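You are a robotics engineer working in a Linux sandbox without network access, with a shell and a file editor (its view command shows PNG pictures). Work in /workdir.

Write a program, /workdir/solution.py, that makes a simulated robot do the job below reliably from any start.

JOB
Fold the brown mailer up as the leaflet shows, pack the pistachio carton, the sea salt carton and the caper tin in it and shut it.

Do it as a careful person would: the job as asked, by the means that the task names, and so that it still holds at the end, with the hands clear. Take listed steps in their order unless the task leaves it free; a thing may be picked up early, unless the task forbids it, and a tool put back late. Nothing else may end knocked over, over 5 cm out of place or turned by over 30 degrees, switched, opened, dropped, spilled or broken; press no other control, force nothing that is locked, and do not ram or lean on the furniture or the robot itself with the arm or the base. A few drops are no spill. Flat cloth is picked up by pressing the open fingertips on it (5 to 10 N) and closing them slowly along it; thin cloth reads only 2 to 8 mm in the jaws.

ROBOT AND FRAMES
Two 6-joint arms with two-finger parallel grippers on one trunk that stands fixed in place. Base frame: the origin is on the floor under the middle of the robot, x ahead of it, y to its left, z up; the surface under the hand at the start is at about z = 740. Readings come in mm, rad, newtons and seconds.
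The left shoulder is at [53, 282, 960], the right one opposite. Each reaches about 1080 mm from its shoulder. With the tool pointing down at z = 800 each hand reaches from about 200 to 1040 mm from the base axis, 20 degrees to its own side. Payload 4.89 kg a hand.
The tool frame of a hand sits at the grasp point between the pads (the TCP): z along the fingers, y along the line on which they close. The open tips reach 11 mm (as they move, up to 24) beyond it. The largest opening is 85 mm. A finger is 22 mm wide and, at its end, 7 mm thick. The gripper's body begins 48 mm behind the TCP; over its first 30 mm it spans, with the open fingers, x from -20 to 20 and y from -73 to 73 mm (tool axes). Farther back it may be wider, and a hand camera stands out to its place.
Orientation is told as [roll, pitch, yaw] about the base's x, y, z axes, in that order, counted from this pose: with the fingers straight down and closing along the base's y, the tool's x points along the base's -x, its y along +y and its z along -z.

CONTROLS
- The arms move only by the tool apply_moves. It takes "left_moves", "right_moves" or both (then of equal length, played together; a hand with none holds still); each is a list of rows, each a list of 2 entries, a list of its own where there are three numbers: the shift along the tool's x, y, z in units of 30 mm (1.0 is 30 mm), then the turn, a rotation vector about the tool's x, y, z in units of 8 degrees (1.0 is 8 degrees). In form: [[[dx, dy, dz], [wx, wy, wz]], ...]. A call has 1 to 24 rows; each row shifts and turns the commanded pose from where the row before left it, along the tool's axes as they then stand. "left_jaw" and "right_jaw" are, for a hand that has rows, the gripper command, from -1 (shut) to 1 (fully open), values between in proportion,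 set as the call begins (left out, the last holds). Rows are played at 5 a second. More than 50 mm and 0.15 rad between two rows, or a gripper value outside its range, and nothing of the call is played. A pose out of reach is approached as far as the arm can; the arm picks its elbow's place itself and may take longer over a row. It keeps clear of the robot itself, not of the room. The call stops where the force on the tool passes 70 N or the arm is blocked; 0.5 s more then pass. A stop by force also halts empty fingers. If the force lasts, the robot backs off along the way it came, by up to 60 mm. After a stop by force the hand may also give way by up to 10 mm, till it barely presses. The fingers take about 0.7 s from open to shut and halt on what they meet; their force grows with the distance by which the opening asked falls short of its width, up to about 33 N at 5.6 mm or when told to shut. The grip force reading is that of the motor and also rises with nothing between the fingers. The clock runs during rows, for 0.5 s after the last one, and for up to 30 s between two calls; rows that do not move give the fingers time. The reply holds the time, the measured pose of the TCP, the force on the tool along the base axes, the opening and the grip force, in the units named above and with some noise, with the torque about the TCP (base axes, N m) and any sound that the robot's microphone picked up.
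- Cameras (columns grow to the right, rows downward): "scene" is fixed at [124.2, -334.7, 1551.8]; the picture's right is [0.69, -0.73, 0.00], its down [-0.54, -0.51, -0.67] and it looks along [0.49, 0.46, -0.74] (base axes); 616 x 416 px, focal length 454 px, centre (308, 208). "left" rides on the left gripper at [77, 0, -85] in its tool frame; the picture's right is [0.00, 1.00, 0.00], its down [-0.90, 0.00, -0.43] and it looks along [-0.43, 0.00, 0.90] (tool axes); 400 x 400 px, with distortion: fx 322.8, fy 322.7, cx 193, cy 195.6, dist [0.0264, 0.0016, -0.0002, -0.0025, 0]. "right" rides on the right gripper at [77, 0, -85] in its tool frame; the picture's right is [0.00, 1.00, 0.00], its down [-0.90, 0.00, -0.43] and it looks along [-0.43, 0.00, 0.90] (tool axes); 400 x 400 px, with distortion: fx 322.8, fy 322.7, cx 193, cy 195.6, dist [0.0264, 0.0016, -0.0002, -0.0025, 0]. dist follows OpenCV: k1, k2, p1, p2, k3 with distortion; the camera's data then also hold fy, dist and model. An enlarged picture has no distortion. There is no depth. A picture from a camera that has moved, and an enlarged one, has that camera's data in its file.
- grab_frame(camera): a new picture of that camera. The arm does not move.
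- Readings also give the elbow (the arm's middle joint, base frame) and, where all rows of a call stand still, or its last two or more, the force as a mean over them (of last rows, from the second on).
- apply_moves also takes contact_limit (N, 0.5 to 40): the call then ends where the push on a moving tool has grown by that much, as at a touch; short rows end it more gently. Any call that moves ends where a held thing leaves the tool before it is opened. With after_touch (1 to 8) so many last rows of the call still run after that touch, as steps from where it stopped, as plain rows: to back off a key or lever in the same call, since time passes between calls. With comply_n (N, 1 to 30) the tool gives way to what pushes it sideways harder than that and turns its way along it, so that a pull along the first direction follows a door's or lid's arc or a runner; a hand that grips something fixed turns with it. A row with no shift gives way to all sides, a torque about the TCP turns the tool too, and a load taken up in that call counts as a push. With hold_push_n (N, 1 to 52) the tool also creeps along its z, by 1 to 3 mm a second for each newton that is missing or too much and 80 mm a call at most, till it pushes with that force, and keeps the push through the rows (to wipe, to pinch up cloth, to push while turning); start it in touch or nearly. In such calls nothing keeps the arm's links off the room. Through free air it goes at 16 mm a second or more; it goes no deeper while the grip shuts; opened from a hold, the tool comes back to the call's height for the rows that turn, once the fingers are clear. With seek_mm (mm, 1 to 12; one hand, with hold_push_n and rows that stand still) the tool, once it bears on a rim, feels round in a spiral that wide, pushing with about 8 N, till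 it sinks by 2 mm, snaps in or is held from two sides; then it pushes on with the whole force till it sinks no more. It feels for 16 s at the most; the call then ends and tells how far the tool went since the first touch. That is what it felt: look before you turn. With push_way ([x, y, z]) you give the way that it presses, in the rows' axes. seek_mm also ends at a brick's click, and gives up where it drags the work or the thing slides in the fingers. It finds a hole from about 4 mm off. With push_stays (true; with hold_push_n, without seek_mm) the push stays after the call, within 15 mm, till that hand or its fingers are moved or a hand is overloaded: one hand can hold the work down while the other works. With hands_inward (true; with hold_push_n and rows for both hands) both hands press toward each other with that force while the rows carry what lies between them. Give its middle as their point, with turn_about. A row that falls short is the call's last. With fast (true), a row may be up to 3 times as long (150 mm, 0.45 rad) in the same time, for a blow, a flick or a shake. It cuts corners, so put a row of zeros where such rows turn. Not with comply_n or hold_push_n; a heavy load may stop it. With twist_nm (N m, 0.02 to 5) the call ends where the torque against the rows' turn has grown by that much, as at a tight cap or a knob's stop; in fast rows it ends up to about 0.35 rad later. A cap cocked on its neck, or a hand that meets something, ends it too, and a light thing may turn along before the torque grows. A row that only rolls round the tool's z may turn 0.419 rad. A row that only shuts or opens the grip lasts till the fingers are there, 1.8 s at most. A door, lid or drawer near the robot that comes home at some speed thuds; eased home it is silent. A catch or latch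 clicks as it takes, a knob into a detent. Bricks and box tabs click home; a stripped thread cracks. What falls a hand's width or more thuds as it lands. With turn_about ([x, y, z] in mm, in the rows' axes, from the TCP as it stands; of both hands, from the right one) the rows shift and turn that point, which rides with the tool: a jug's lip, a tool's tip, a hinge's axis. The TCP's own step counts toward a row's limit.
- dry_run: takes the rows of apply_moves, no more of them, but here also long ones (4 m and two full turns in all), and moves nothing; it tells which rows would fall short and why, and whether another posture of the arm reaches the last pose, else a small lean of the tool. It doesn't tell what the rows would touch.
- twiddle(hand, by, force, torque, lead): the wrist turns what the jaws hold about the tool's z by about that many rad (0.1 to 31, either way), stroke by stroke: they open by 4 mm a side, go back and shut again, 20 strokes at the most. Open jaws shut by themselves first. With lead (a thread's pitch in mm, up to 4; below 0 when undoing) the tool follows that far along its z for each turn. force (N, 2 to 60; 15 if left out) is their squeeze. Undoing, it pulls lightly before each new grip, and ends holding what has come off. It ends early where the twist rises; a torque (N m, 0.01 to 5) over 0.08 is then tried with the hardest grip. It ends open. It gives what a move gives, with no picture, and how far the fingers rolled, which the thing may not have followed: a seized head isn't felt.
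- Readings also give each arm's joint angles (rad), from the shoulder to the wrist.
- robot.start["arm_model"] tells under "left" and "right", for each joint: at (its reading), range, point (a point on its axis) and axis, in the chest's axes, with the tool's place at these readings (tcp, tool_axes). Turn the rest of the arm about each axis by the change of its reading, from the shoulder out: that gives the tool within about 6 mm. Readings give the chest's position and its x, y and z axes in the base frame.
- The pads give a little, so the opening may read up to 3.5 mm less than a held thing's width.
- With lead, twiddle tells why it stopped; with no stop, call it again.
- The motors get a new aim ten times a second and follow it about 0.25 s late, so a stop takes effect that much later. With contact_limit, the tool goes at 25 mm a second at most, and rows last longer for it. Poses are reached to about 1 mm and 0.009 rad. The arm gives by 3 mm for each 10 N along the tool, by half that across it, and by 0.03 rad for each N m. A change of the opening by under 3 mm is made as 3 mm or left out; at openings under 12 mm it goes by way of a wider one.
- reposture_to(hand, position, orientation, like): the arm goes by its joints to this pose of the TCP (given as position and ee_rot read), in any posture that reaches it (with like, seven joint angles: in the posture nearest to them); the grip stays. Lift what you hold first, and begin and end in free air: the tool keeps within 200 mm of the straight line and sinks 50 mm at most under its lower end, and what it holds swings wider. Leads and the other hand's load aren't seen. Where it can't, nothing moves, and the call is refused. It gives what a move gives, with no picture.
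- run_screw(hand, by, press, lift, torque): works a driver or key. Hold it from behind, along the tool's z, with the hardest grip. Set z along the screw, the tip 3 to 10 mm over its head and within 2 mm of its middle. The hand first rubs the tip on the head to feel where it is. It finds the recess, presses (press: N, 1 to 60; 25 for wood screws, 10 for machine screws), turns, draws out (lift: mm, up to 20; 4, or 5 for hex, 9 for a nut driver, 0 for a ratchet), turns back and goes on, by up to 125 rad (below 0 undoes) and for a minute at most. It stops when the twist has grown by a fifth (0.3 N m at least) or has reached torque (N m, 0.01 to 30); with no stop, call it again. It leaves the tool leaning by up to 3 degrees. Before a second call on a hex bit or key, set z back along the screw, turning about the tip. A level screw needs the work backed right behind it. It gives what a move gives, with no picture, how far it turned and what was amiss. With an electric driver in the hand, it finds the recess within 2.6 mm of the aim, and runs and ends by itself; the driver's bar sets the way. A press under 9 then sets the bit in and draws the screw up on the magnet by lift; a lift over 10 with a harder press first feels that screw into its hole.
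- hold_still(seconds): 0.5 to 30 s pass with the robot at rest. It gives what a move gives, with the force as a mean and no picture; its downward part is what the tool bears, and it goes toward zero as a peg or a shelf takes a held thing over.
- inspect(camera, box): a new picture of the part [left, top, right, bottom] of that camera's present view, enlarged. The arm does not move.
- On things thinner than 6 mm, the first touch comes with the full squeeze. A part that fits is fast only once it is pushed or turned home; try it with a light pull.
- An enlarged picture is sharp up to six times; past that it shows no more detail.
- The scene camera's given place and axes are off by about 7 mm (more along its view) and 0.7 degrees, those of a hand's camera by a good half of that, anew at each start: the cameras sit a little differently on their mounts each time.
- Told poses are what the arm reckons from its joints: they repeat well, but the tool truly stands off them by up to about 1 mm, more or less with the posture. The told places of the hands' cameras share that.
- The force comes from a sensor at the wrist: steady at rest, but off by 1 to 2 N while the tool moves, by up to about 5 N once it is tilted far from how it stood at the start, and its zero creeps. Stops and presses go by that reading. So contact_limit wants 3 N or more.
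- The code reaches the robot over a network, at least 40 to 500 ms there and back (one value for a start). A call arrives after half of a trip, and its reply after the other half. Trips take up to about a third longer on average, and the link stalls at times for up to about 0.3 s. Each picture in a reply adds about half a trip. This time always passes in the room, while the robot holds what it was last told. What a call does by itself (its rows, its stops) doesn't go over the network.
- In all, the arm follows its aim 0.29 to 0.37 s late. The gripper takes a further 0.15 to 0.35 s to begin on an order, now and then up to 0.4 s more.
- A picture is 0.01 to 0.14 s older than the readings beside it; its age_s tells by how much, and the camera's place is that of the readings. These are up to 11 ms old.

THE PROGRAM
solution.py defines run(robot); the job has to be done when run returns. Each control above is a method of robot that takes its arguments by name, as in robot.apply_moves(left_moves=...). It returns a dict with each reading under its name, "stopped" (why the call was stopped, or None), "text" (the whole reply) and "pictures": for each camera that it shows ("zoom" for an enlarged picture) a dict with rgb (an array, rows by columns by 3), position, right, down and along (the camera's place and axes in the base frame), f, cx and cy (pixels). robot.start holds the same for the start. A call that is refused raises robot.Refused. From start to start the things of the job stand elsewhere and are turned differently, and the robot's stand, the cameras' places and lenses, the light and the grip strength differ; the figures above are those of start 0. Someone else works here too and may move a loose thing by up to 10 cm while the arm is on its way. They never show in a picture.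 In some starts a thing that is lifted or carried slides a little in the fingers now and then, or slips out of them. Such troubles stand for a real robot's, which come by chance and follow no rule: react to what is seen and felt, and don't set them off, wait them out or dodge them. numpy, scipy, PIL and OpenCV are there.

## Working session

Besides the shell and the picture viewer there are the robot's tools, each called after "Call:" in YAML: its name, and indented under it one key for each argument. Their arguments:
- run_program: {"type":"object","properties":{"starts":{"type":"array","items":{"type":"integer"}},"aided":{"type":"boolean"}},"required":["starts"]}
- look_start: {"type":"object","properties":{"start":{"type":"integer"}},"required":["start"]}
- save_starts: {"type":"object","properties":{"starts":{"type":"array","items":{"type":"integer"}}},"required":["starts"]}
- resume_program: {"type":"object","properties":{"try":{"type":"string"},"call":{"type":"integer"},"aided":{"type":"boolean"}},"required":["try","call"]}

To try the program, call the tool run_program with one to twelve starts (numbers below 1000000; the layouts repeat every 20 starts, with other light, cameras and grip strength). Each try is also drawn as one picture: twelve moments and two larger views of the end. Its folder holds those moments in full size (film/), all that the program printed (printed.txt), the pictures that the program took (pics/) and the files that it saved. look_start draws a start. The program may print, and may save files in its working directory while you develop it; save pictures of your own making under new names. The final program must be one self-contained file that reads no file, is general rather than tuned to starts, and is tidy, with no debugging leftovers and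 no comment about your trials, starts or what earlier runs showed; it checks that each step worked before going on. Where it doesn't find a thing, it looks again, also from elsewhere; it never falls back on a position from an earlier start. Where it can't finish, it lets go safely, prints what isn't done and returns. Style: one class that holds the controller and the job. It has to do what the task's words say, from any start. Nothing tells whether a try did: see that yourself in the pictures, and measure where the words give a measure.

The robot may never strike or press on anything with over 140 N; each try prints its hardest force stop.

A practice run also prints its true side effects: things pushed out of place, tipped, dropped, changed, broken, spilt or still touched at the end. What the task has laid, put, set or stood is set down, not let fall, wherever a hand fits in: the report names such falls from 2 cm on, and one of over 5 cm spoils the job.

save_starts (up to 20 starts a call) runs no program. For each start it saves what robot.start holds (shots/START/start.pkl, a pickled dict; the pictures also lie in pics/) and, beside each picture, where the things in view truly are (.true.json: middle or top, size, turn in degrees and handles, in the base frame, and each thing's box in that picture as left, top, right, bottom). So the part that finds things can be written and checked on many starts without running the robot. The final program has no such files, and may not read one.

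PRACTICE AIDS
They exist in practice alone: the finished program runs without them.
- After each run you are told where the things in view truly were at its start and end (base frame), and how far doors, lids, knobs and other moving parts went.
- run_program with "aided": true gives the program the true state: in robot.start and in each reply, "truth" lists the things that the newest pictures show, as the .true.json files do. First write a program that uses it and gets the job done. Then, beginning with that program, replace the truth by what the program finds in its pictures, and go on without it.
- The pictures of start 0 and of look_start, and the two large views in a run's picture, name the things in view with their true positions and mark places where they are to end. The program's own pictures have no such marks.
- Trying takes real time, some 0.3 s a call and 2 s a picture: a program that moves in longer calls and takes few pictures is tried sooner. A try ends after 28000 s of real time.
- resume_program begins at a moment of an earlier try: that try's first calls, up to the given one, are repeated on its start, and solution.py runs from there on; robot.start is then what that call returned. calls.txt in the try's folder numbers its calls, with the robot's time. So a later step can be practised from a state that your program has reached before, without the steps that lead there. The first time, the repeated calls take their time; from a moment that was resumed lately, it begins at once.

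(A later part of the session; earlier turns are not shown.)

```bash
cd /workdir && cat solution.py | sed -n 800,1175p
```

```text
            way += [finger(-1, 103.3 + 120 * cos(a) + 5 * sin(a), 120 * sin(a), 50) for a in range(36, 91, 9)]
            way += [finger(1, *mark) for mark in ((122, 82, 50), (107, 76, 50), (106, 70, 35), (106, 62, 15))]
        self.approach({hand: way[0], other: self.hover(-side * 10, -4, (-side * 30, 0), -side * 90)},
                      {hand: 50, other: 0}, 115)
        self.pin(other, 35)
        self.rolled.add(hand)
        if self.move({hand: way + [finger(1, 106, 50, 3), finger(1, 106, 30, 0)]}, limit=30):
            raise RuntimeError("the inner wall jams")
        self.pinching.add(hand)
        for gap, z in ((36, 20), (26, 14)):
            self.move({hand: finger(1, 104.6, z, 0, gap)}, {hand: gap}, pause=1)
        self.move({hand: squeeze(13, -5)})
        for _ in range(6):  # Rocking lifts the inner wall, whose tabs rub over the floor, by the finger's friction.
            self.move({hand: squeeze(17, 6)}, {hand: 0}, swing=2, pause=1)
            if self.state[hand + "_finger_gap"] < 12:
                break
            self.move({hand: squeeze(14, -5)}, swing=3)
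        for z in (23, 23, 11, 3, -2):
            self.move({hand: squeeze(z, 0)}, speed=3, swing=2, pause=1)
            if self.clicks >= 2:
                break
        self.move({hand: squeeze(self.measured(hand)[2, 3] - TABLE - 26, 0)}, speed=4)
        self.let_go(hand, 30)
        self.move({hand: [self.pose((side * 100, -10, 55), gap=30), self.pose((side * 118, -25, 110), gap=30)]},
                  speed=15)

    def press_side(self, hand):
        """Presses on a rolled wall till its tabs have clicked home and its top lies flat."""
        def over(z):
            return self.pose((SIDE[hand] * 99, -5, z), (0, -8))

        self.approach({hand: over(84), OTHER[hand]: self.aside(OTHER[hand])}, {hand: 0}, 150)
        for z in (62, 60, 58, 55, 52):
            self.move({hand: over(z)}, speed=3, pause=2)
            if self.clicks >= 2 and self.force(hand)[2] > 23:
                break
        self.move({hand: over(84)}, speed=10)

    # ---------------------------------------------------------------- packing

    @staticmethod
    def on_board(view, good):
        """Tells whether a good's middle lies within what is seen of the board around it."""
        spots = view["ground"][view["seen"] & view["looks"]["board"]].astype(np.float32)
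        near = spots[np.linalg.norm(spots - (good["x"], good["y"]), axis=1) < 110]
        return len(near) > 50 and cv2.pointPolygonTest(cv2.convexHull(near), (good["x"], good["y"]), True) > -6

    def spot_good(self, name, views, z=None):
        """Seeks a good in pictures, where it was last seen and elsewhere; tells whether it was found."""
        slack = dict.fromkeys(PLACE, 15)
        last = {**self.goods.get(name, dict.fromkeys(PLACE, 0.0)), "z": z or BOARD}
        fits = [self.refine(name, views, seed, slack) for seed in (last, self.search(name, views, last, 90))]
        values, share = max(fits, key=lambda fit: fit[1] + self.fill(name, views, fit[0]))
        if z is None and not self.on_board(views[0], values):
            values, share = self.refine(name, views, self.climb(name, views, {**values, "z": 0}, (4, 2))[1], slack)
        found = share > 0.25 and self.fill(name, views, values) > (0.35 if share > 0.7 else 0.55)
        if found:
            across, along, _ = GOODS[name][0]
            turned = 0 if across == along else wrap(values["yaw"] - last["yaw"], 180)
            self.goods[name] = {**values, "yaw": last["yaw"] + turned}
        return found

    def find_good(self, name):
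        """Looks for a good from one place after another."""
        spots = [(500, -190), (640, -250), (440, -290), (470, 0), (620, -50)]
        if name in self.goods:
            spots.insert(0, (np.clip(self.goods[name]["x"] - 30, 450, 640), np.clip(self.goods[name]["y"], -290, 50)))
        for x, y in spots:
            self.move({"left": self.aside("left"),
                       "right": self.pose((0, 0, 310), (0, 12), gap=85, frame=shift(x, y, TABLE) @ turn(z=-90))},
                      {"right": 85}, pause=1)
            views = [self.view("right")]
            self.trim(views, 1)
            if self.spot_good(name, views):
                return
        raise RuntimeError(f"the {name} was not found")

    def in_box(self, name):
        """Where a good lies in the mailer's frame."""
        return np.linalg.solve(self.frame, self.place(self.goods[name]))

    def plan_grip(self, name):
        """The hand, heading and lean with which a good can be reached."""
        (across, along, _), _, leans = GOODS[name]
        good = self.goods[name]
        yaws = range(0, 360, 30) if across == along else (good["yaw"], good["yaw"] + 180)
        for hand, lean, yaw in product(HANDS[::-1], leans, sorted(yaws, key=lambda yaw: abs(wrap(yaw + 90)))):
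            grip = self.grip(name, {**good, "yaw": yaw}, lean)
            if hand == "left":
                self.move({"right": self.pose((0, 0, 320), frame=shift(640, -480, TABLE) @ turn(z=-90))})
            if self.reaches({hand: [self.raised(grip, 320), shift(z=100) @ grip, shift(-4, 4 * -SIDE[hand]) @ grip]}):
                return hand, yaw, lean
        raise RuntimeError(f"the {name} is out of reach")

    def grip(self, name, good, lean):
        """Tool pose in which the fingers hold a good low on its sides."""
        return self.pose((0, 0, 3.5 + 11 * sin(lean)), (0, -lean), gap=GOODS[name][0][0], frame=self.place(good))

    def close_in(self, name):
        """Brings a hand down to just over a good, with a look from each height; returns the hand and its grip."""
        opening = min(GOODS[name][0][0] + (24, 10)[self.retries % 2], 85)
        missed = None
        for _ in range(4):
            self.find_good(name)
            unmoved = missed and self.distance(missed, self.goods[name]) < 12  # Then only a sheen hid it from close by.
            if np.all(abs(self.in_box(name)[:2, 3]) < (185, 130)):
                raise RuntimeError(f"the {name} lies too close to the walls")
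            hand, self.goods[name]["yaw"], lean = self.plan_grip(name)
            for height, gap, leeway in ((60, 85, 22), (25, opening, 22 if unmoved else 9)):
                before = self.goods[name]
                self.travel({hand: shift(z=height) @ self.grip(name, before, lean)}, {hand: gap})
                there = self.spot_good(name, [self.view(hand)]) or unmoved
                if not there or self.distance(self.goods[name], before) > leeway:
                    missed = before
                    break
            else:
                return hand, self.grip(name, self.goods[name], lean)
            self.withdraw()
        raise RuntimeError(f"the {name} does not stay in sight")

    def pick(self, name):
        """Grips a good and lifts it a little; returns the good's pose in the tool's frame."""
        across = GOODS[name][0][0]
        hand, grip = self.close_in(name)
        if self.move({hand: [shift(z=22) @ grip, grip]}, speed=3, limit=5):
            if self.aim[hand][2, 3] > grip[2, 3] + 7:
                raise RuntimeError(f"the fingers met something at the {name}")
            self.move({hand: shift(z=2) @ self.aim[hand]})
        self.pinch(hand, across - 4)
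        if self.state[hand + "_grasp_force"] < 3:
            raise RuntimeError(f"the fingers missed the {name}")
        self.load = hand
        held = np.linalg.solve(self.aim[hand], self.place(self.goods[name]))
        self.move({hand: shift(z=32) @ self.aim[hand]}, speed=12)
        return held

    def pack(self, name):
        """Carries a good past the lid's wing into the box and sets it down by touch."""
        (across, _, _), spot, _ = GOODS[name]
        held = self.pick(name)
        hand = self.load

        def holding(x, y, z):
            return self.frame @ shift(spot[0] + x, spot[1] + y, CARD + z) @ np.linalg.inv(held)

        self.glance()
        way = [self.aim[hand], holding(240, -70, 38), holding(240, -70, 90), holding(0, -45, 90), holding(0, 0, 80)]
        self.move({hand: way[1:]}, speed=30)
        if not self.move({hand: [holding(0, 0, 75), holding(0, 0, 26)]}, speed=5, limit=5):
            self.move({hand: holding(0, 0, -2)}, speed=2, limit=4)
        lying = self.aim[hand] @ held
        if lying[2, 3] > TABLE + 35:
            self.move({hand: way[::-1]}, speed=30)
            raise RuntimeError(f"the {name} does not go in")
        self.goods[name] = dict(zip(PLACE, (*lying[:2, 3], heading(lying))), z=CARD)
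        self.load = None
        self.let_go(hand, across + 6)
        self.move({hand: shift(z=30) @ self.aim[hand]}, speed=12)
        self.move({hand: [holding(0, 0, 70), holding(0, -50, 100)]}, speed=20)

    def shove(self, name):
        """Pushes a good farther left than the open gripper can set it, but leaves room for the lid's wing."""
        def brace(x, z):
            return self.pose((x, 0, z), (-50, 0), -90, 85, at=(11, 0, 0))

        lying, half = self.in_box(name), np.array(GOODS[name][0][:2]) / 2
        start, y = lying[0, 3] + abs(lying[0, :2]) @ half + 18, np.clip(lying[1, 3], -15, 15)
        push = [self.pose((x, y, z), (0, -10))
                for x, z in ((start, 30), (start, 12), (-21.5, 12), (-10, 12), (-10, 75))]
        above = self.pose((10, -45, 100), (0, -10))
        self.approach({"left": brace(-180, 100), "right": above}, {"left": 85, "right": 0})
        self.move({"left": [brace(-125, 58), brace(-107, 58)], "right": [shift(z=45) @ push[0], push[0]]}, speed=15)
        self.move({"right": push[1:3]}, speed=4, limit=8)
        self.move({"right": push[3:] + [above], "left": [brace(-125, 58), brace(-180, 100)]}, speed=15)

    # ---------------------------------------------------------------- shutting

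    def fold_wing(self, hand):
        """Sweeps a wing in with one finger, then squeezes it against the lid with both."""
        side, other = SIDE[hand], OTHER[hand]

        def hold(z):
            return self.pose((-side * 0.36 * (z - 45), -65.5, z), (-side * 20, 0), -side * 90)

        def push(angle, gap, radius=45):
            point = (side * (91.8 + radius * cos(angle) + 9 * sin(angle)),
                     68 - radius * sin(angle) + gap / 2 + np.interp(angle, (0, 135), (10, -2)), 120)
            return self.pose(point, (side * 50, 0), side * 90, gap)

        self.approach({other: hold(95), hand: push(30, 0, 120)}, {other: 36, hand: 0})
        self.move({other: hold(45)}, speed=20)
        self.pinch_card(other)
        self.move({hand: [push(-10, 0, 100), push(-25, 0)]})
        self.move({hand: [push(a, 0) for a in range(-15, 61, 15)]}, speed=8)
        self.move({hand: push(40, 0)})
        self.move({hand: push(30, 64)}, {hand: 64}, speed=10)
        self.move({hand: [push(a, 64) for a in range(45, 136, 15)]}, speed=8)
        self.move({}, {hand: 12}, pause=5 + 15 * min(self.retries, 1))
        self.let_go(hand, 64)
        self.move({hand: [push(a, 64) for a in (120, 100, 80, 60)] + [push(40, 64, 110)]}, speed=15)
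        self.let_go(other, 36)

    @staticmethod
    def tuck(angle, fold):
        """Frame on the tuck flap's crease, z along the flap and y toward its outside, with the lid at `angle`."""
        return shift(0, 66.4, 69.3) @ turn(x=angle) @ shift(z=124.5) @ turn(x=fold)

    def backing(self):
        """The way of the left fingers to the outside of the back wall."""
        return [self.touch(point, (0, 1, 0), (-55, 14)) for point in ((-220, 95, 110), (-25, 95, 45), (-25, 68, 45))]

    def back_up(self, right, gap):
        """Sets the left fingers behind the back wall, and the right hand at a pose."""
        way = self.backing()
        self.approach({"left": way[0], "right": right}, {"left": 0, "right": gap})
        self.move({"left": way[1]})
        self.move({"left": way[2]}, speed=8)

    def fold_tuck(self):
        """Pinches the tuck flap from above and bends it forward."""
        def grip(fold, out=0):
            frame = self.frame @ self.tuck(-2, fold)
            return self.pose((-25, 0, 38), (25, 0), 90, frame=frame) @ shift(z=-out)

        start = np.clip(self.mailer["tuck flap"], 0, 30)
        self.back_up(grip(start, 70), 60)
        self.move({"right": grip(start)})
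        self.pinch_card("right")
        self.move({"right": [grip(a) for a in np.linspace(start, 80 + 5 * min(self.retries, 2), 17)]})
        self.move({"right": [grip(a) for a in range(75, 34, -5)]})
        self.let_go("right", 62)
        self.move({"right": grip(35, 60), "left": self.backing()[::-1]})

    def shut(self):
        """Leads the tuck flap, between open fingers, in behind the front wall, and presses the lid down."""
        def straddle(angle, fold, radius, lean):
            point = carry(self.tuck(angle, fold), (-25, CARD / 2, radius))
            corner = np.interp(angle + fold - lean, (70, 110), (7, 0))
            return self.pose(point, (12, -lean), 90, 62, at=(11, -31 - corner, 0))

        self.back_up(straddle(-2, 15, 75, 0), 62)
        unloaded = self.force("right")
        marks = [(0, 25, 50, 0), (4, 55, 50, 0), (9, 85, 50, 0), (20, 94, 50, 0), (30, 102, 50, 0), (45, 110, 48, 5),
                 (58, 112, 42, 11), (69, 108, 32, 7)]
        for a, b in zip(marks, marks[1:]):
            touched = self.move({"right": [straddle(*mark) for mark in np.linspace(a, b, 5)]}, speed=5, limit=14)
            if touched or np.linalg.norm(self.force("right") - unloaded) > 18:
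                raise RuntimeError("the lid jams")
        for y, z, lean in ((-56, 78, 2), (-60, 78, -5), (-61, 77, -8), (-61, 76, -10), (-61, 75, -13)):
            press = self.pose((-25, y, z), (12, -lean), 90, 62, at=(11, -31, 0))
            if self.move({"right": press}, speed=3, swing=1.5, pause=1, limit=30):
                break
        self.move({"right": self.raised(self.aim["right"], 160)}, speed=15)
        self.move({"left": self.backing()[::-1]})

    def press_lid(self):
        """Presses home a lid whose tuck flap is in but that stands ajar."""
        def over(z):
            return self.pose((25, -48, z), (0, -8))

        self.approach({"right": over(125), "left": self.aside("left")}, {"right": 0}, 170)
        self.move({"right": over(63)}, speed=3, pause=3, limit=40)
        self.move({"right": over(125)}, speed=10)

    # ---------------------------------------------------------------- the job

    def attempt(self, action, *arguments, creases=None):
        """Does an action, clears the hands and looks at the result; `creases` tells the angles it should leave."""
        creases, finished = creases or {}, True
        try:
            action(*arguments)
            self.mailer.update(creases)
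        except (RuntimeError, self.robot.Refused) as why:
            print(f"Broke off {action.__name__.replace('_', ' ')}: {why}")
            finished = False
        self.withdraw()
        believed = self.mailer
        views = self.survey(creases)
        self.wary = finished or self.distance(believed, self.mailer) > 3
        return views

    def bring(self, station):
        """Sees to it that the mailer lies at a station."""
        station = dict(zip(PLACE, station), z=0.0)
        for _ in range(8):
            if self.distance(self.mailer, station) < 14:
                return
            self.attempt(self.slide_box if self.mailer["front wall"] > 70 else self.slide_blank, station)
        raise RuntimeError("the mailer could not be moved into place")

    def fold(self, station, creases, leeway, action, *arguments):
        """Repeats an action until its creases stay folded to within `leeway` of their angles."""
        for self.retries in range(6):
            self.bring(station)
            self.attempt(action, *arguments, creases=creases)
            if all(self.mailer[name] > angle - leeway for name, angle in creases.items()):
                return
        raise RuntimeError(f"the {' and '.join(creases)} would not stay folded")

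    def lock_side(self, hand):
        """Rolls a side over and presses on it until both of its tabs have clicked."""
        wall, presses, self.clicks = f"{hand} outer wall", 0, 0
        for self.retries in range(7):
            standing = self.mailer[wall] > 80
            if standing and presses >= (1 if self.clicks >= 2 else 2):
                return
            presses += standing
            self.bring(SIDE_STATION)
            self.attempt(self.press_side if standing else self.roll_side, hand, creases={wall: 90})
        raise RuntimeError(f"the {hand} wall would not lock")

    def fold_box(self):
        """In the leaflet's order: long walls, ears, outer walls, inner walls."""
        self.find_blank()
        self.fold(WALL_STATION, {"front wall": 89}, 7, self.fold_front_wall)
        self.fold(WALL_STATION, {"back wall": 89}, 7, self.fold_back_wall)
        for hand in HANDS[::-1]:
            self.fold(SIDE_STATION, {f"{hand} back ear": 85, f"{hand} front ear": 85}, 25, self.fold_ears, hand)
        for hand in HANDS:
            self.fold(SIDE_STATION, {f"{hand} outer wall": 44}, 12, self.raise_side, hand)
        for hand in HANDS[::-1]:
            self.lock_side(hand)
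        self.mailer.update(dict.fromkeys(LONG_WALLS, 89))

    def packed(self, name, views):
        """Seeks a good through the opening of the box; tells whether it was last seen or set down in there."""
        opening = carry(self.frame, list(product((-93, 93), (-61, 61), [68])))
        inside = [{**view, "seen": view["seen"] & (self.cover(view, [opening]) > 0)} for view in views]
        self.spot_good(name, inside, CARD)
        return name in self.goods and np.all(abs(self.in_box(name)[:2, 3]) < (90, 60))

    def pack_goods(self):
        """Lays the goods side by side on the floor of the box."""
        for name in GOODS:
            for self.retries in range(6):
                crowded = name in self.goods and self.goods[name]["y"] > LID_STATION[1] - 200
                self.bring(SPARE_STATION if crowded else LID_STATION)
                if self.packed(name, self.attempt(self.pack, name)):
                    break
            else:
                raise RuntimeError(f"the {name} could not be put in")
            for _ in range(3 if name == "pistachio carton" else 0):
                if self.packed(name, self.attempt(self.shove, name)) and self.in_box(name)[0, 3] < -53:
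                    break

    def close_lid(self):
        """In the leaflet's order: wings, tuck flap, lid."""
        for _ in range(5):
            if self.mailer["lid"] < 15:
                for hand in HANDS[::-1]:
                    self.fold(LID_STATION, {f"{hand} lid wing": 93}, 10, self.fold_wing, hand)
                if self.mailer["tuck flap"] < 20:
                    self.fold(LID_STATION, {"tuck flap": 35}, 15, self.fold_tuck)
            self.attempt(self.press_lid if self.mailer["lid"] > 68 else self.shut, creases={"lid": 90, "tuck flap": 90})
            if self.mailer["lid"] > 86:
                return
        raise RuntimeError("the lid would not stay shut")

    def work(self):
        stages = {"folding the box": self.fold_box, "packing the goods": self.pack_goods,
                  "shutting the lid": self.close_lid}
        for done, stage in enumerate(stages.values()):
            try:
                stage()
            except (RuntimeError, self.robot.Refused) as why:
                with suppress(self.robot.Refused):
                    self.withdraw()
                print(f"Not done: {', '.join(list(stages)[done:])} ({why}).")
                return
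        print("The mailer is folded, packed and shut.")


def run(robot):
    MailerPacker(robot).work()
```

View /workdir/runs/036_start102/film.png

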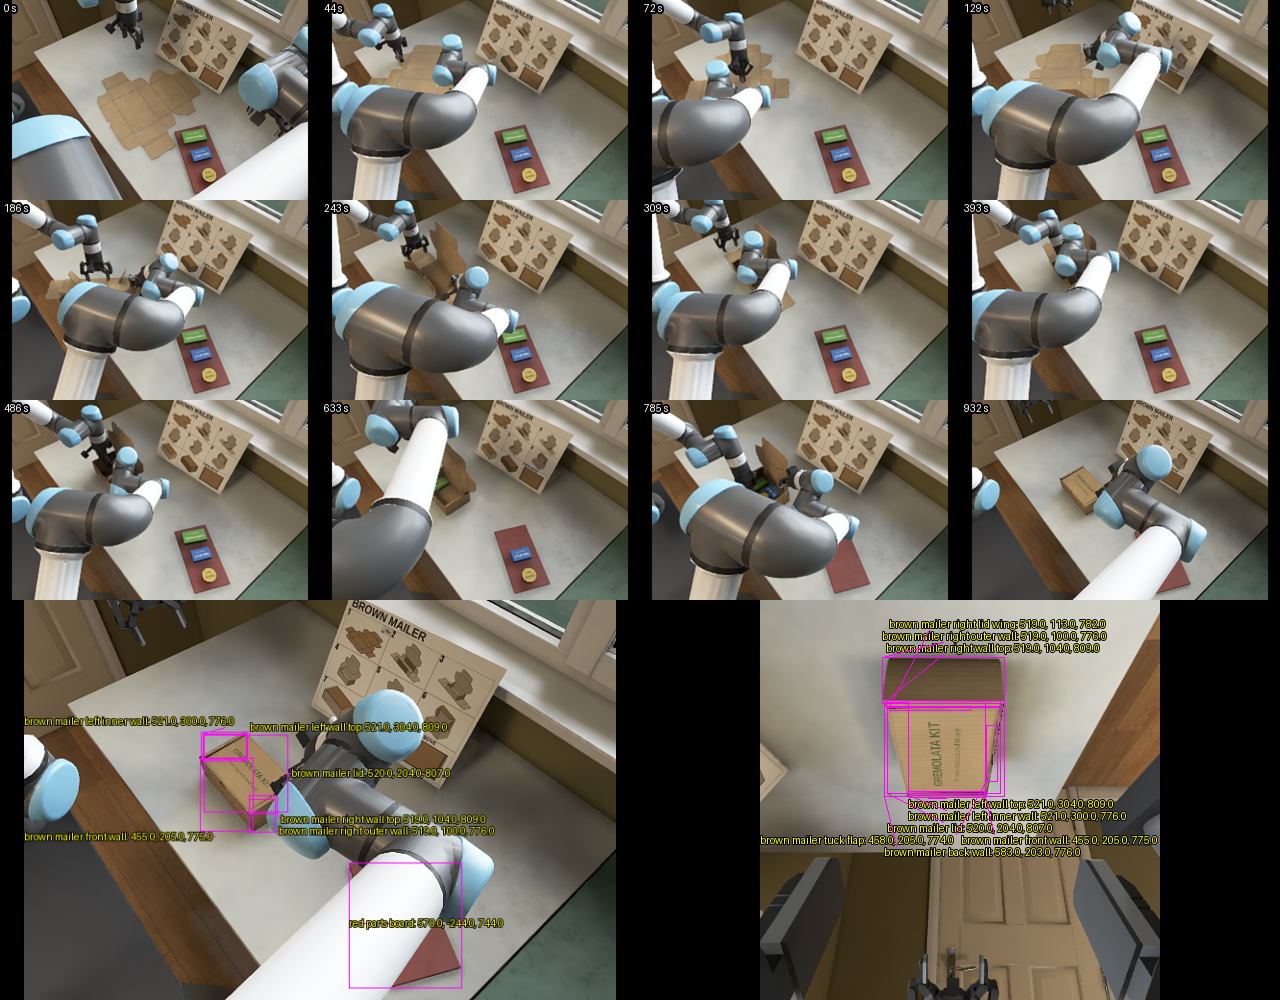

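```bash
cd /workdir && ls runs/036_start102/pics | tail -40 | tr '\n' ' '; echo; grep -n "grab_frame" runs/036_start102/calls.txt | tail -30; for s in 100 101 102 104 105 106 109 113 114 115; do ls runs/036_start$s/pics/*.png | wc -l; done
```

```text
391_left.json 391_left.png 392_right.json 392_right.png 394_left.json 394_left.png 395_right.json 395_right.png 412_left.json 412_left.png 413_right.json 413_right.png 415_left.json 415_left.png 416_right.json 416_right.png 433_left.json 433_left.png 434_right.json 434_right.png 436_left.json 436_left.png 437_right.json 437_right.png 450_left.json 450_left.png 451_right.json 451_right.png 454_left.json 454_left.png 455_right.json 455_right.png 477_left.json 477_left.png 478_right.json 478_right.png 481_left.json 481_left.png 482_right.json 482_right.png 
318:318 705.6 s grab_frame
319:319 705.9 s grab_frame
321:321 710.8 s grab_frame
324:324 714.4 s grab_frame
326:326 716.6 s grab_frame
330:330 722.1 s grab_frame
333:333 725.5 s grab_frame
335:335 727.7 s grab_frame
339:339 735.2 s grab_frame
340:340 735.5 s grab_frame
350:350 759.8 s grab_frame
351:351 760.1 s grab_frame
353:353 765.5 s grab_frame
354:354 765.8 s grab_frame
370:370 798.2 s grab_frame
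371:371 798.5 s grab_frame
373:373 804.3 s grab_frame
374:374 804.6 s grab_frame
390:390 836.9 s grab_frame
391:391 837.2 s grab_frame
393:393 844.3 s grab_frame
394:394 844.6 s grab_frame
407:407 871.2 s grab_frame
408:408 871.5 s grab_frame
410:410 879.1 s grab_frame
411:411 879.5 s grab_frame
433:433 924.2 s grab_frame
434:434 924.5 s grab_frame
436:436 928.3 s grab_frame
437:437 928.6 s grab_frame
108
108
112
116
108
109
104
108
104
117
```

```bash
cd /workdir && cat > tmp/mont.py <<'EOF'
import sys,glob,cv2,numpy as np,json
run=sys.argv[1]; idxs=[int(a) for a in sys.argv[2].split(',')]; out=sys.argv[3]
tiles=[]
for d in sorted(glob.glob(f'runs/{run}_start*')):
    ps=sorted(glob.glob(d+'/pics/*.png'))
    for i in idxs:
        im=cv2.imread(ps[i])
        im=im[10:290,60:340] if len(sys.argv)<5 else cv2.resize(im,(280,280))
        cv2.putText(im,d.split('start')[1]+' '+ps[i].split('/')[-1][:-4],(3,14),0,0.5,(0,0,255),1)
        tiles.append(im)
n=5 if len(idxs)==1 else 6 if len(idxs)==3 else 4
while len(tiles)%n: tiles.append(np.zeros_like(tiles[0]))
cv2.imwrite(out,np.vstack([np.hstack(tiles[i:i+n]) for i in range(0,len(tiles),n)]))
EOF
python3 tmp/mont.py 036 -20,-8 tmp/m036.png
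```

```text
(no output)
```

View /workdir/tmp/m036.png

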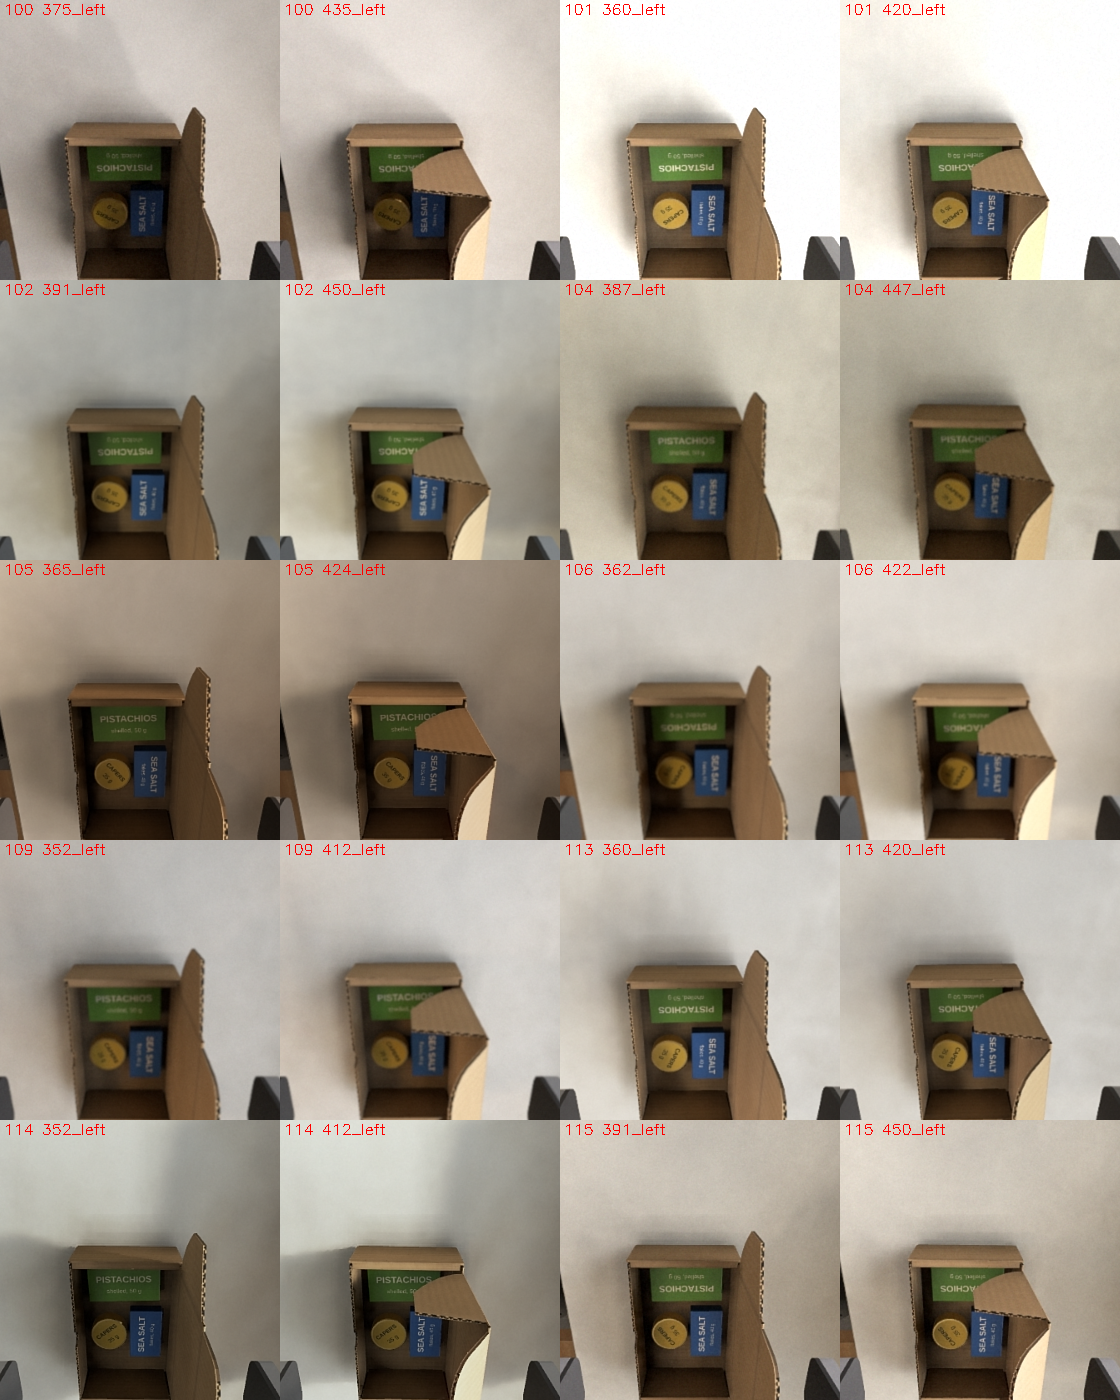

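```bash
cd /workdir && for s in 102 115; do grep -n -v -E "apply_moves$|grab_frame$|dry_run$|hold_still$" runs/036_start$s/calls.txt | cut -c1-170 | head -20; ls runs/036_start$s/pics/*.png | sed -n 58,84p | xargs -n1 basename | tr '\n' ' '; echo; done
```

```text
270_left.png 271_right.png 280_left.png 281_right.png 283_right.png 286_right.png 288_right.png 292_left.png 293_right.png 304_left.png 305_right.png 307_left.png 308_right.png 317_left.png 318_right.png 320_right.png 323_right.png 325_right.png 333_left.png 334_right.png 337_right.png 340_right.png 342_right.png 346_left.png 347_right.png 358_left.png 359_right.png 
253_left.png 254_right.png 262_left.png 263_right.png 265_left.png 266_right.png 275_left.png 276_right.png 278_right.png 281_right.png 283_right.png 292_left.png 293_right.png 295_right.png 298_right.png 300_right.png 305_left.png 306_right.png 317_left.png 318_right.png 321_left.png 322_right.png 330_left.png 331_right.png 333_right.png 336_right.png 338_right.png 
```

Call:
run_program:
  starts: [103,107,108,110,111,112,116,117,118,119]

```text
start 103: the program ran to its end; ended at 871 s after 405 calls; force stops 0; side effects: none; picture: runs/037_start103/film.png
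truly, at the start (base frame, mm): brown mailer middle [445.0, 192.0, 741.0], turned -99.0 degrees; pistachio carton middle [485.0, -274.0, 759.0], turned 69.0 degrees; brown mailer inside top [449.0, 192.0, 743.0], turned -99.0 degrees; sea salt carton middle [409.0, -250.0, 758.0], turned 72.0 degrees; caper tin middle [328.0, -224.0, 758.0], turned 72.0 degrees; brown mailer lid middle [637.0, 162.0, 741.0], turned to 0.0 degrees (shut 90.0, open 0.0); brown mailer back wall middle [542.0, 177.0, 741.0], turned to -0.0 degrees (shut 90.0, open 0.0); brown mailer right lid wing middle [619.0, 45.0, 741.0], turned to 0.0 degrees (shut 90.0, open 0.0); brown mailer tuck flap middle [729.0, 147.0, 741.0], turned to -0.0 degrees (shut 90.0, open 0.0); brown mailer right back ear middle [520.0, 50.0, 741.0], turned to 0.0 degrees (shut 90.0, open 0.0); brown mailer left lid wing middle [656.0, 278.0, 741.0], turned to 0.0 degrees (shut 90.0, open 0.0); brown mailer left back ear middle [561.0, 304.0, 741.0], turned to 0.0 degrees (shut 90.0, open 0.0); mailer leaflet middle [880.0, 219.0, 873.0], turned -95.0 degrees; brown mailer right outer wall middle [423.0, 57.0, 741.0], turned to 0.0 degrees (shut 90.0, open 0.0); brown mailer right wall top middle [418.0, 20.0, 741.0], turned to 0.0 degrees (shut 90.0, open 0.0); brown mailer left outer wall middle [467.0, 328.0, 741.0], turned to 0.0 degrees (shut 90.0, open 0.0)
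truly, at the end (base frame, mm): brown mailer left wall top middle [510.0, 304.0, 809.0], turned to 92.6 degrees (shut 90.0, open 0.0); brown mailer right wall top middle [516.0, 104.0, 809.0], turned to 92.8 degrees (shut 90.0, open 0.0); brown mailer left outer wall middle [510.0, 307.0, 776.0], turned to 89.6 degrees (shut 90.0, open 0.0); brown mailer right outer wall middle [516.0, 100.0, 776.0], turned to 89.6 degrees (shut 90.0, open 0.0); brown mailer left lid wing middle [511.0, 295.0, 782.0], turned to 91.4 degrees (shut 90.0, open 0.0); brown mailer right lid wing middle [516.0, 112.0, 782.0], turned to 91.1 degrees (shut 90.0, open 0.0); brown mailer left inner wall middle [510.0, 300.0, 776.0], turned to 86.7 degrees (shut 90.0, open 0.0); brown mailer right inner wall middle [516.0, 107.0, 776.0], turned to 86.6 degrees (shut 90.0, open 0.0); brown mailer lid middle [513.0, 204.0, 807.0], turned to 91.0 degrees (shut 90.0, open 0.0); brown mailer front wall middle [448.0, 202.0, 775.0], turned to 89.2 degrees (shut 90.0, open 0.0); brown mailer tuck flap middle [451.0, 202.0, 774.0], turned to 88.6 degrees (shut 90.0, open 0.0); brown mailer back wall middle [576.0, 206.0, 776.0], turned to 91.1 degrees (shut 90.0, open 0.0); red parts board middle [409.0, -250.0, 744.0], turned 72.0 degrees
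truly, parts that move: brown mailer lid turns from 90 (shut) to 0 (open) degrees: 0 at the start, -4 to 91.1 on the way, 91 at the end; brown mailer back wall turns from 90 (shut) to 0 (open) degrees: -0 at the start, -0 to 153.6 on the way, 91.1 at the end; brown mailer right lid wing turns from 90 (shut) to 0 (open) degrees: 0 at the start, 0 to 166.4 on the way, 91.1 at the end; brown mailer tuck flap turns from 90 (shut) to 0 (open) degrees: -0 at the start, -0 to 109.5 on the way, 88.6 at the end; brown mailer right back ear turns from 90 (shut) to 0 (open) degrees: 0 at the start, -50.7 to 163.5 on the way, 89.6 at the end; brown mailer left lid wing turns from 90 (shut) to 0 (open) degrees: 0 at the start, 0 to 167.1 on the way, 91.4 at the end; brown mailer left back ear turns from 90 (shut) to 0 (open) degrees: 0 at the start, -50.7 to 164.4 on the way, 89.6 at the end; brown mailer right outer wall turns from 90 (shut) to 0 (open) degrees: 0 at the start, 0 to 90.6 on the way, 89.6 at the end
The mailer is folded, packed and shut.

start 107: the program ran to its end; ended at 969 s after 397 calls; force stops 0; side effects: none; picture: runs/037_start107/film.png
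truly, at the start (base frame, mm): brown mailer middle [459.0, 185.0, 741.0], turned -94.0 degrees; pistachio carton middle [478.0, -195.0, 759.0], turned -120.0 degrees; brown mailer inside top [463.0, 185.0, 743.0], turned -94.0 degrees; sea salt carton middle [550.0, -231.0, 758.0], turned -117.0 degrees; caper tin middle [626.0, -269.0, 758.0], turned -117.0 degrees; red parts board middle [550.0, -231.0, 744.0], turned -117.0 degrees; brown mailer back wall middle [557.0, 178.0, 741.0], turned to -0.0 degrees (shut 90.0, open 0.0); brown mailer left back ear middle [565.0, 306.0, 741.0], turned to 0.0 degrees (shut 90.0, open 0.0); brown mailer lid middle [653.0, 170.0, 741.0], turned to 0.0 degrees (shut 90.0, open 0.0); brown mailer left lid wing middle [662.0, 287.0, 741.0], turned to 0.0 degrees (shut 90.0, open 0.0); brown mailer left outer wall middle [469.0, 322.0, 741.0], turned to 0.0 degrees (shut 90.0, open 0.0); brown mailer right back ear middle [545.0, 49.0, 741.0], turned to 0.0 degrees (shut 90.0, open 0.0); brown mailer left wall top middle [472.0, 359.0, 741.0], turned to 0.0 degrees (shut 90.0, open 0.0); brown mailer tuck flap middle [745.0, 163.0, 741.0], turned to -0.0 degrees (shut 90.0, open 0.0); brown mailer right lid wing middle [644.0, 53.0, 741.0], turned to 0.0 degrees (shut 90.0, open 0.0); brown mailer left inner wall middle [475.0, 396.0, 741.0], turned to 0.0 degrees (shut 90.0, open 0.0)
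truly, at the end (base frame, mm): brown mailer middle [516.0, 203.0, 741.0], turned -90.0 degrees; brown mailer right wall top middle [517.0, 103.0, 809.0], turned to 92.3 degrees (shut 90.0, open 0.0); brown mailer left wall top middle [516.0, 303.0, 809.0], turned to 90.5 degrees (shut 90.0, open 0.0); brown mailer right outer wall middle [517.0, 99.0, 776.0], turned to 89.6 degrees (shut 90.0, open 0.0); brown mailer left outer wall middle [516.0, 306.0, 776.0], turned to 89.6 degrees (shut 90.0, open 0.0); brown mailer right lid wing middle [517.0, 112.0, 782.0], turned to 93.3 degrees (shut 90.0, open 0.0); brown mailer left lid wing middle [516.0, 294.0, 782.0], turned to 92.6 degrees (shut 90.0, open 0.0); brown mailer right inner wall middle [517.0, 106.0, 776.0], turned to 87.1 degrees (shut 90.0, open 0.0); brown mailer left inner wall middle [516.0, 299.0, 776.0], turned to 88.9 degrees (shut 90.0, open 0.0); brown mailer lid middle [517.0, 203.0, 807.0], turned to 91.0 degrees (shut 90.0, open 0.0); red parts board middle [550.0, -231.0, 744.0], turned -117.0 degrees; brown mailer front wall middle [452.0, 202.0, 775.0], turned to 89.2 degrees (shut 90.0, open 0.0); brown mailer tuck flap middle [455.0, 203.0, 774.0], turned to 88.6 degrees (shut 90.0, open 0.0); brown mailer back wall middle [580.0, 203.0, 776.0], turned to 91.1 degrees (shut 90.0, open 0.0); mailer leaflet middle [878.0, -10.0, 873.0], turned -100.0 degrees
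truly, parts that move: brown mailer back wall turns from 90 (shut) to 0 (open) degrees: -0 at the start, -0 to 153.8 on the way, 91.1 at the end; brown mailer left back ear turns from 90 (shut) to 0 (open) degrees: 0 at the start, -51.3 to 163.7 on the way, 89.6 at the end; brown mailer lid turns from 90 (shut) to 0 (open) degrees: 0 at the start, -4.3 to 91 on the way, 91 at the end; brown mailer left lid wing turns from 90 (shut) to 0 (open) degrees: 0 at the start, 0 to 167.6 on the way, 92.6 at the end; brown mailer left outer wall turns from 90 (shut) to 0 (open) degrees: 0 at the start, 0 to 90.5 on the way, 89.6 at the end; brown mailer right back ear turns from 90 (shut) to 0 (open) degrees: 0 at the start, -51.3 to 163.6 on the way, 89.6 at the end; brown mailer left wall top turns from 90 (shut) to 0 (open) degrees: 0 at the start, -0.5 to 99.7 on the way, 90.5 at the end; brown mailer tuck flap turns from 90 (shut) to 0 (open) degrees: -0 at the start, -0 to 107.8 on the way, 88.6 at the end
The mailer is folded, packed and shut.

start 108: the program ran to its end; ended at 837 s after 407 calls; force stops 0; side effects: none; picture: runs/037_start108/film.png
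truly, at the start (base frame, mm): brown mailer middle [512.0, 213.0, 741.0], turned -92.0 degrees; pistachio carton middle [619.0, -320.0, 759.0], turned 28.0 degrees; brown mailer inside top [516.0, 212.0, 743.0], turned -92.0 degrees; sea salt carton middle [577.0, -251.0, 758.0], turned 31.0 degrees; caper tin middle [533.0, -179.0, 758.0], turned 31.0 degrees; red parts board middle [577.0, -251.0, 744.0], turned 31.0 degrees; brown mailer back wall middle [610.0, 208.0, 741.0], turned to -0.0 degrees (shut 90.0, open 0.0); brown mailer right back ear middle [603.0, 80.0, 741.0], turned to 0.0 degrees (shut 90.0, open 0.0); brown mailer lid middle [706.0, 204.0, 741.0], turned to 0.0 degrees (shut 90.0, open 0.0); brown mailer right lid wing middle [702.0, 87.0, 741.0], turned to 0.0 degrees (shut 90.0, open 0.0); brown mailer right outer wall middle [506.0, 75.0, 741.0], turned to 0.0 degrees (shut 90.0, open 0.0); brown mailer right wall top middle [504.0, 38.0, 741.0], turned to 0.0 degrees (shut 90.0, open 0.0); brown mailer left back ear middle [614.0, 337.0, 741.0], turned to 0.0 degrees (shut 90.0, open 0.0); vinegar cruet middle [675.0, -640.0, 785.0], turned 90.0 degrees; salt shaker middle [595.0, -640.0, 771.0], turned 90.0 degrees; brown mailer right inner wall middle [503.0, 1.0, 741.0], turned to 0.0 degrees (shut 90.0, open 0.0)
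truly, at the end (base frame, mm): brown mailer middle [515.0, 205.0, 741.0], turned -87.0 degrees; brown mailer right wall top middle [520.0, 105.0, 810.0], turned to 89.2 degrees (shut 90.0, open 0.0); brown mailer left wall top middle [510.0, 305.0, 809.0], turned to 90.8 degrees (shut 90.0, open 0.0); brown mailer right outer wall middle [521.0, 101.0, 776.0], turned to 89.6 degrees (shut 90.0, open 0.0); brown mailer right lid wing middle [520.0, 113.0, 782.0], turned to 89.9 degrees (shut 90.0, open 0.0); brown mailer left outer wall middle [510.0, 308.0, 776.0], turned to 89.6 degrees (shut 90.0, open 0.0); brown mailer left lid wing middle [511.0, 296.0, 782.0], turned to 91.3 degrees (shut 90.0, open 0.0); brown mailer right inner wall middle [520.0, 108.0, 776.0], turned to 90.2 degrees (shut 90.0, open 0.0); brown mailer left inner wall middle [510.0, 301.0, 776.0], turned to 88.6 degrees (shut 90.0, open 0.0); brown mailer lid middle [515.0, 205.0, 807.0], turned to 91.0 degrees (shut 90.0, open 0.0); brown mailer front wall middle [451.0, 201.0, 775.0], turned to 89.2 degrees (shut 90.0, open 0.0); brown mailer tuck flap middle [454.0, 201.0, 774.0], turned to 88.6 degrees (shut 90.0, open 0.0); brown mailer back wall middle [578.0, 208.0, 776.0], turned to 91.1 degrees (shut 90.0, open 0.0); red parts board middle [577.0, -251.0, 744.0], turned 31.0 degrees
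truly, parts that move: brown mailer back wall turns from 90 (shut) to 0 (open) degrees: -0 at the start, -0 to 154 on the way, 91.1 at the end; brown mailer right back ear turns from 90 (shut) to 0 (open) degrees: 0 at the start, -52.1 to 161.9 on the way, 89.6 at the end; brown mailer lid turns from 90 (shut) to 0 (open) degrees: 0 at the start, -4.7 to 91 on the way, 91 at the end; brown mailer right lid wing turns from 90 (shut) to 0 (open) degrees: 0 at the start, 0 to 164.9 on the way, 89.9 at the end; brown mailer right outer wall turns from 90 (shut) to 0 (open) degrees: 0 at the start, 0 to 90.5 on the way, 89.6 at the end; brown mailer right wall top turns from 90 (shut) to 0 (open) degrees: 0 at the start, -0.3 to 93.6 on the way, 89.2 at the end; brown mailer left back ear turns from 90 (shut) to 0 (open) degrees: 0 at the start, -52.1 to 163.4 on the way, 89.6 at the end; brown mailer right inner wall turns from 90 (shut) to 0 (open) degrees: 0 at the start, 0 to 106.1 on the way, 90.2 at the end
The mailer is folded, packed and shut.

start 110: the program ran to its end; ended at 856 s after 409 calls; force stops 0; side effects: none; picture: runs/037_start110/film.png
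truly, at the start (base frame, mm): brown mailer middle [488.0, 144.0, 741.0], turned -55.0 degrees; pistachio carton middle [543.0, -327.0, 759.0], turned -11.0 degrees; brown mailer inside top [492.0, 147.0, 743.0], turned -55.0 degrees; sea salt carton middle [554.0, -248.0, 758.0], turned -8.0 degrees; caper tin middle [566.0, -164.0, 758.0], turned -8.0 degrees; brown mailer back wall middle [569.0, 201.0, 741.0], turned to -0.0 degrees (shut 90.0, open 0.0); brown mailer left back ear middle [494.0, 305.0, 741.0], turned to 0.0 degrees (shut 90.0, open 0.0); red parts board middle [554.0, -248.0, 744.0], turned -8.0 degrees; brown mailer lid middle [648.0, 256.0, 741.0], turned to -0.0 degrees (shut 90.0, open 0.0); brown mailer right back ear middle [641.0, 95.0, 741.0], turned to 0.0 degrees (shut 90.0, open 0.0); brown mailer left outer wall middle [409.0, 257.0, 741.0], turned to 0.0 degrees (shut 90.0, open 0.0); brown mailer right outer wall middle [567.0, 32.0, 741.0], turned to 0.0 degrees (shut 90.0, open 0.0); brown mailer front wall middle [408.0, 88.0, 741.0], turned to 0.0 degrees (shut 90.0, open 0.0); vinegar cruet middle [575.0, -590.0, 785.0], turned 90.0 degrees; brown mailer left wall top middle [388.0, 288.0, 741.0], turned to 0.0 degrees (shut 90.0, open 0.0); brown mailer left lid wing middle [581.0, 353.0, 741.0], turned to 0.0 degrees (shut 90.0, open 0.0)
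truly, at the end (base frame, mm): brown mailer middle [517.0, 203.0, 741.0], turned -91.0 degrees; brown mailer right wall top middle [516.0, 103.0, 810.0], turned to 90.1 degrees (shut 90.0, open 0.0); brown mailer left wall top middle [518.0, 303.0, 809.0], turned to 93.7 degrees (shut 90.0, open 0.0); brown mailer right outer wall middle [516.0, 99.0, 776.0], turned to 89.6 degrees (shut 90.0, open 0.0); brown mailer right lid wing middle [516.0, 112.0, 782.0], turned to 91.5 degrees (shut 90.0, open 0.0); brown mailer left outer wall middle [518.0, 307.0, 776.0], turned to 89.6 degrees (shut 90.0, open 0.0); brown mailer left lid wing middle [519.0, 293.0, 782.0], turned to 93.6 degrees (shut 90.0, open 0.0); brown mailer right inner wall middle [516.0, 107.0, 776.0], turned to 89.2 degrees (shut 90.0, open 0.0); brown mailer left inner wall middle [518.0, 299.0, 776.0], turned to 85.6 degrees (shut 90.0, open 0.0); brown mailer lid middle [517.0, 203.0, 807.0], turned to 91.0 degrees (shut 90.0, open 0.0); brown mailer front wall middle [453.0, 204.0, 775.0], turned to 89.2 degrees (shut 90.0, open 0.0); brown mailer tuck flap middle [456.0, 204.0, 774.0], turned to 88.6 degrees (shut 90.0, open 0.0); red parts board middle [554.0, -248.0, 744.0], turned -8.0 degrees; brown mailer back wall middle [580.0, 202.0, 776.0], turned to 91.1 degrees (shut 90.0, open 0.0); mailer leaflet middle [868.0, 53.0, 873.0], turned -100.0 degrees
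truly, parts that move: brown mailer back wall turns from 90 (shut) to 0 (open) degrees: -0 at the start, -0 to 152.8 on the way, 91.1 at the end; brown mailer left back ear turns from 90 (shut) to 0 (open) degrees: 0 at the start, -47.8 to 163.3 on the way, 89.6 at the end; brown mailer lid turns from 90 (shut) to 0 (open) degrees: -0 at the start, -4 to 91 on the way, 91 at the end; brown mailer right back ear turns from 90 (shut) to 0 (open) degrees: 0 at the start, -47.8 to 162.9 on the way, 89.6 at the end; brown mailer left outer wall turns from 90 (shut) to 0 (open) degrees: 0 at the start, 0 to 90.5 on the way, 89.6 at the end; brown mailer right outer wall turns from 90 (shut) to 0 (open) degrees: 0 at the start, 0 to 91.2 on the way, 89.6 at the end; brown mailer front wall turns from 90 (shut) to 0 (open) degrees: 0 at the start, 0 to 154.7 on the way, 89.2 at the end; brown mailer left wall top turns from 90 (shut) to 0 (open) degrees: 0 at the start, -0.4 to 99.6 on the way, 93.7 at the end
The mailer is folded, packed and shut.

start 111: the program ran to its end; ended at 842 s after 409 calls; force stops 0; side effects: none; picture: runs/037_start111/film.png
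truly, at the start (base frame, mm): brown mailer middle [406.0, 187.0, 741.0], turned -90.0 degrees; pistachio carton middle [340.0, -145.0, 759.0], turned -143.0 degrees; brown mailer inside top [410.0, 187.0, 743.0], turned -90.0 degrees; sea salt carton middle [392.0, -206.0, 758.0], turned -139.0 degrees; caper tin middle [447.0, -271.0, 758.0], turned -139.0 degrees; red parts board middle [392.0, -206.0, 744.0], turned -139.0 degrees; brown mailer back wall middle [504.0, 188.0, 741.0], turned to -0.0 degrees (shut 90.0, open 0.0); brown mailer lid middle [600.0, 188.0, 741.0], turned to -0.0 degrees (shut 90.0, open 0.0); brown mailer left back ear middle [502.0, 317.0, 741.0], turned to 0.0 degrees (shut 90.0, open 0.0); brown mailer right inner wall middle [407.0, -24.0, 741.0], turned to 0.0 degrees (shut 90.0, open 0.0); brown mailer left lid wing middle [600.0, 306.0, 741.0], turned to 0.0 degrees (shut 90.0, open 0.0); brown mailer right back ear middle [503.0, 59.0, 741.0], turned to 0.0 degrees (shut 90.0, open 0.0); brown mailer right lid wing middle [602.0, 71.0, 741.0], turned to 0.0 degrees (shut 90.0, open 0.0); brown mailer right wall top middle [407.0, 12.0, 741.0], turned to 0.0 degrees (shut 90.0, open 0.0); brown mailer left outer wall middle [405.0, 325.0, 741.0], turned to 0.0 degrees (shut 90.0, open 0.0); brown mailer tuck flap middle [693.0, 189.0, 741.0], turned to -0.0 degrees (shut 90.0, open 0.0)
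truly, at the end (base frame, mm): brown mailer middle [516.0, 204.0, 741.0], turned -90.0 degrees; brown mailer left wall top middle [516.0, 304.0, 809.0], turned to 91.5 degrees (shut 90.0, open 0.0); brown mailer right wall top middle [517.0, 103.0, 810.0], turned to 89.7 degrees (shut 90.0, open 0.0); brown mailer left outer wall middle [516.0, 307.0, 776.0], turned to 89.6 degrees (shut 90.0, open 0.0); brown mailer left lid wing middle [517.0, 295.0, 782.0], turned to 92.2 degrees (shut 90.0, open 0.0); brown mailer right outer wall middle [517.0, 100.0, 776.0], turned to 89.6 degrees (shut 90.0, open 0.0); brown mailer right lid wing middle [517.0, 112.0, 782.0], turned to 91.6 degrees (shut 90.0, open 0.0); brown mailer left inner wall middle [516.0, 300.0, 776.0], turned to 87.9 degrees (shut 90.0, open 0.0); brown mailer right inner wall middle [517.0, 107.0, 776.0], turned to 89.7 degrees (shut 90.0, open 0.0); brown mailer lid middle [517.0, 204.0, 807.0], turned to 91.0 degrees (shut 90.0, open 0.0); red parts board middle [392.0, -206.0, 744.0], turned -139.0 degrees; brown mailer front wall middle [452.0, 204.0, 775.0], turned to 89.2 degrees (shut 90.0, open 0.0); brown mailer tuck flap middle [455.0, 204.0, 774.0], turned to 88.6 degrees (shut 90.0, open 0.0); brown mailer back wall middle [580.0, 204.0, 776.0], turned to 91.1 degrees (shut 90.0, open 0.0); mailer leaflet middle [837.0, 299.0, 873.0], turned -77.0 degrees
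truly, parts that move: brown mailer back wall turns from 90 (shut) to 0 (open) degrees: -0 at the start, -0 to 154.1 on the way, 91.1 at the end; brown mailer lid turns from 90 (shut) to 0 (open) degrees: -0 at the start, -4.9 to 91 on the way, 91 at the end; brown mailer left back ear turns from 90 (shut) to 0 (open) degrees: 0 at the start, -52.5 to 164.5 on the way, 89.6 at the end; brown mailer right inner wall turns from 90 (shut) to 0 (open) degrees: 0 at the start, 0 to 112.6 on the way, 89.7 at the end; brown mailer left lid wing turns from 90 (shut) to 0 (open) degrees: 0 at the start, 0 to 168.1 on the way, 92.2 at the end; brown mailer right back ear turns from 90 (shut) to 0 (open) degrees: 0 at the start, -52.5 to 163.3 on the way, 89.6 at the end; brown mailer right lid wing turns from 90 (shut) to 0 (open) degrees: 0 at the start, 0 to 167.5 on the way, 91.6 at the end; brown mailer right wall top turns from 90 (shut) to 0 (open) degrees: 0 at the start, -0.6 to 95.2 on the way, 89.7 at the end
The mailer is folded, packed and shut.

start 112: the program ran to its end; ended at 823 s after 411 calls; force stops 0; side effects: none; picture: runs/037_start112/film.png
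truly, at the start (base frame, mm): brown mailer middle [460.0, 101.0, 741.0], turned -81.0 degrees; pistachio carton middle [529.0, -312.0, 759.0], turned -44.0 degrees; brown mailer inside top [464.0, 102.0, 743.0], turned -81.0 degrees; sea salt carton middle [581.0, -251.0, 758.0], turned -41.0 degrees; caper tin middle [637.0, -187.0, 758.0], turned -41.0 degrees; brown mailer back wall middle [557.0, 116.0, 741.0], turned to -0.0 degrees (shut 90.0, open 0.0); brown mailer lid middle [652.0, 132.0, 741.0], turned to -0.0 degrees (shut 90.0, open 0.0); brown mailer right back ear middle [576.0, -11.0, 741.0], turned to 0.0 degrees (shut 90.0, open 0.0); brown mailer left back ear middle [535.0, 243.0, 741.0], turned to 0.0 degrees (shut 90.0, open 0.0); brown mailer right lid wing middle [672.0, 16.0, 741.0], turned to 0.0 degrees (shut 90.0, open 0.0); brown mailer left lid wing middle [634.0, 248.0, 741.0], turned to 0.0 degrees (shut 90.0, open 0.0); brown mailer right outer wall middle [482.0, -35.0, 741.0], turned to 0.0 degrees (shut 90.0, open 0.0); brown mailer left outer wall middle [438.0, 237.0, 741.0], turned to 0.0 degrees (shut 90.0, open 0.0); brown mailer front wall middle [364.0, 85.0, 741.0], turned to 0.0 degrees (shut 90.0, open 0.0); vinegar cruet middle [575.0, -640.0, 785.0], turned 90.0 degrees; brown mailer right wall top middle [488.0, -72.0, 741.0], turned to 0.0 degrees (shut 90.0, open 0.0)
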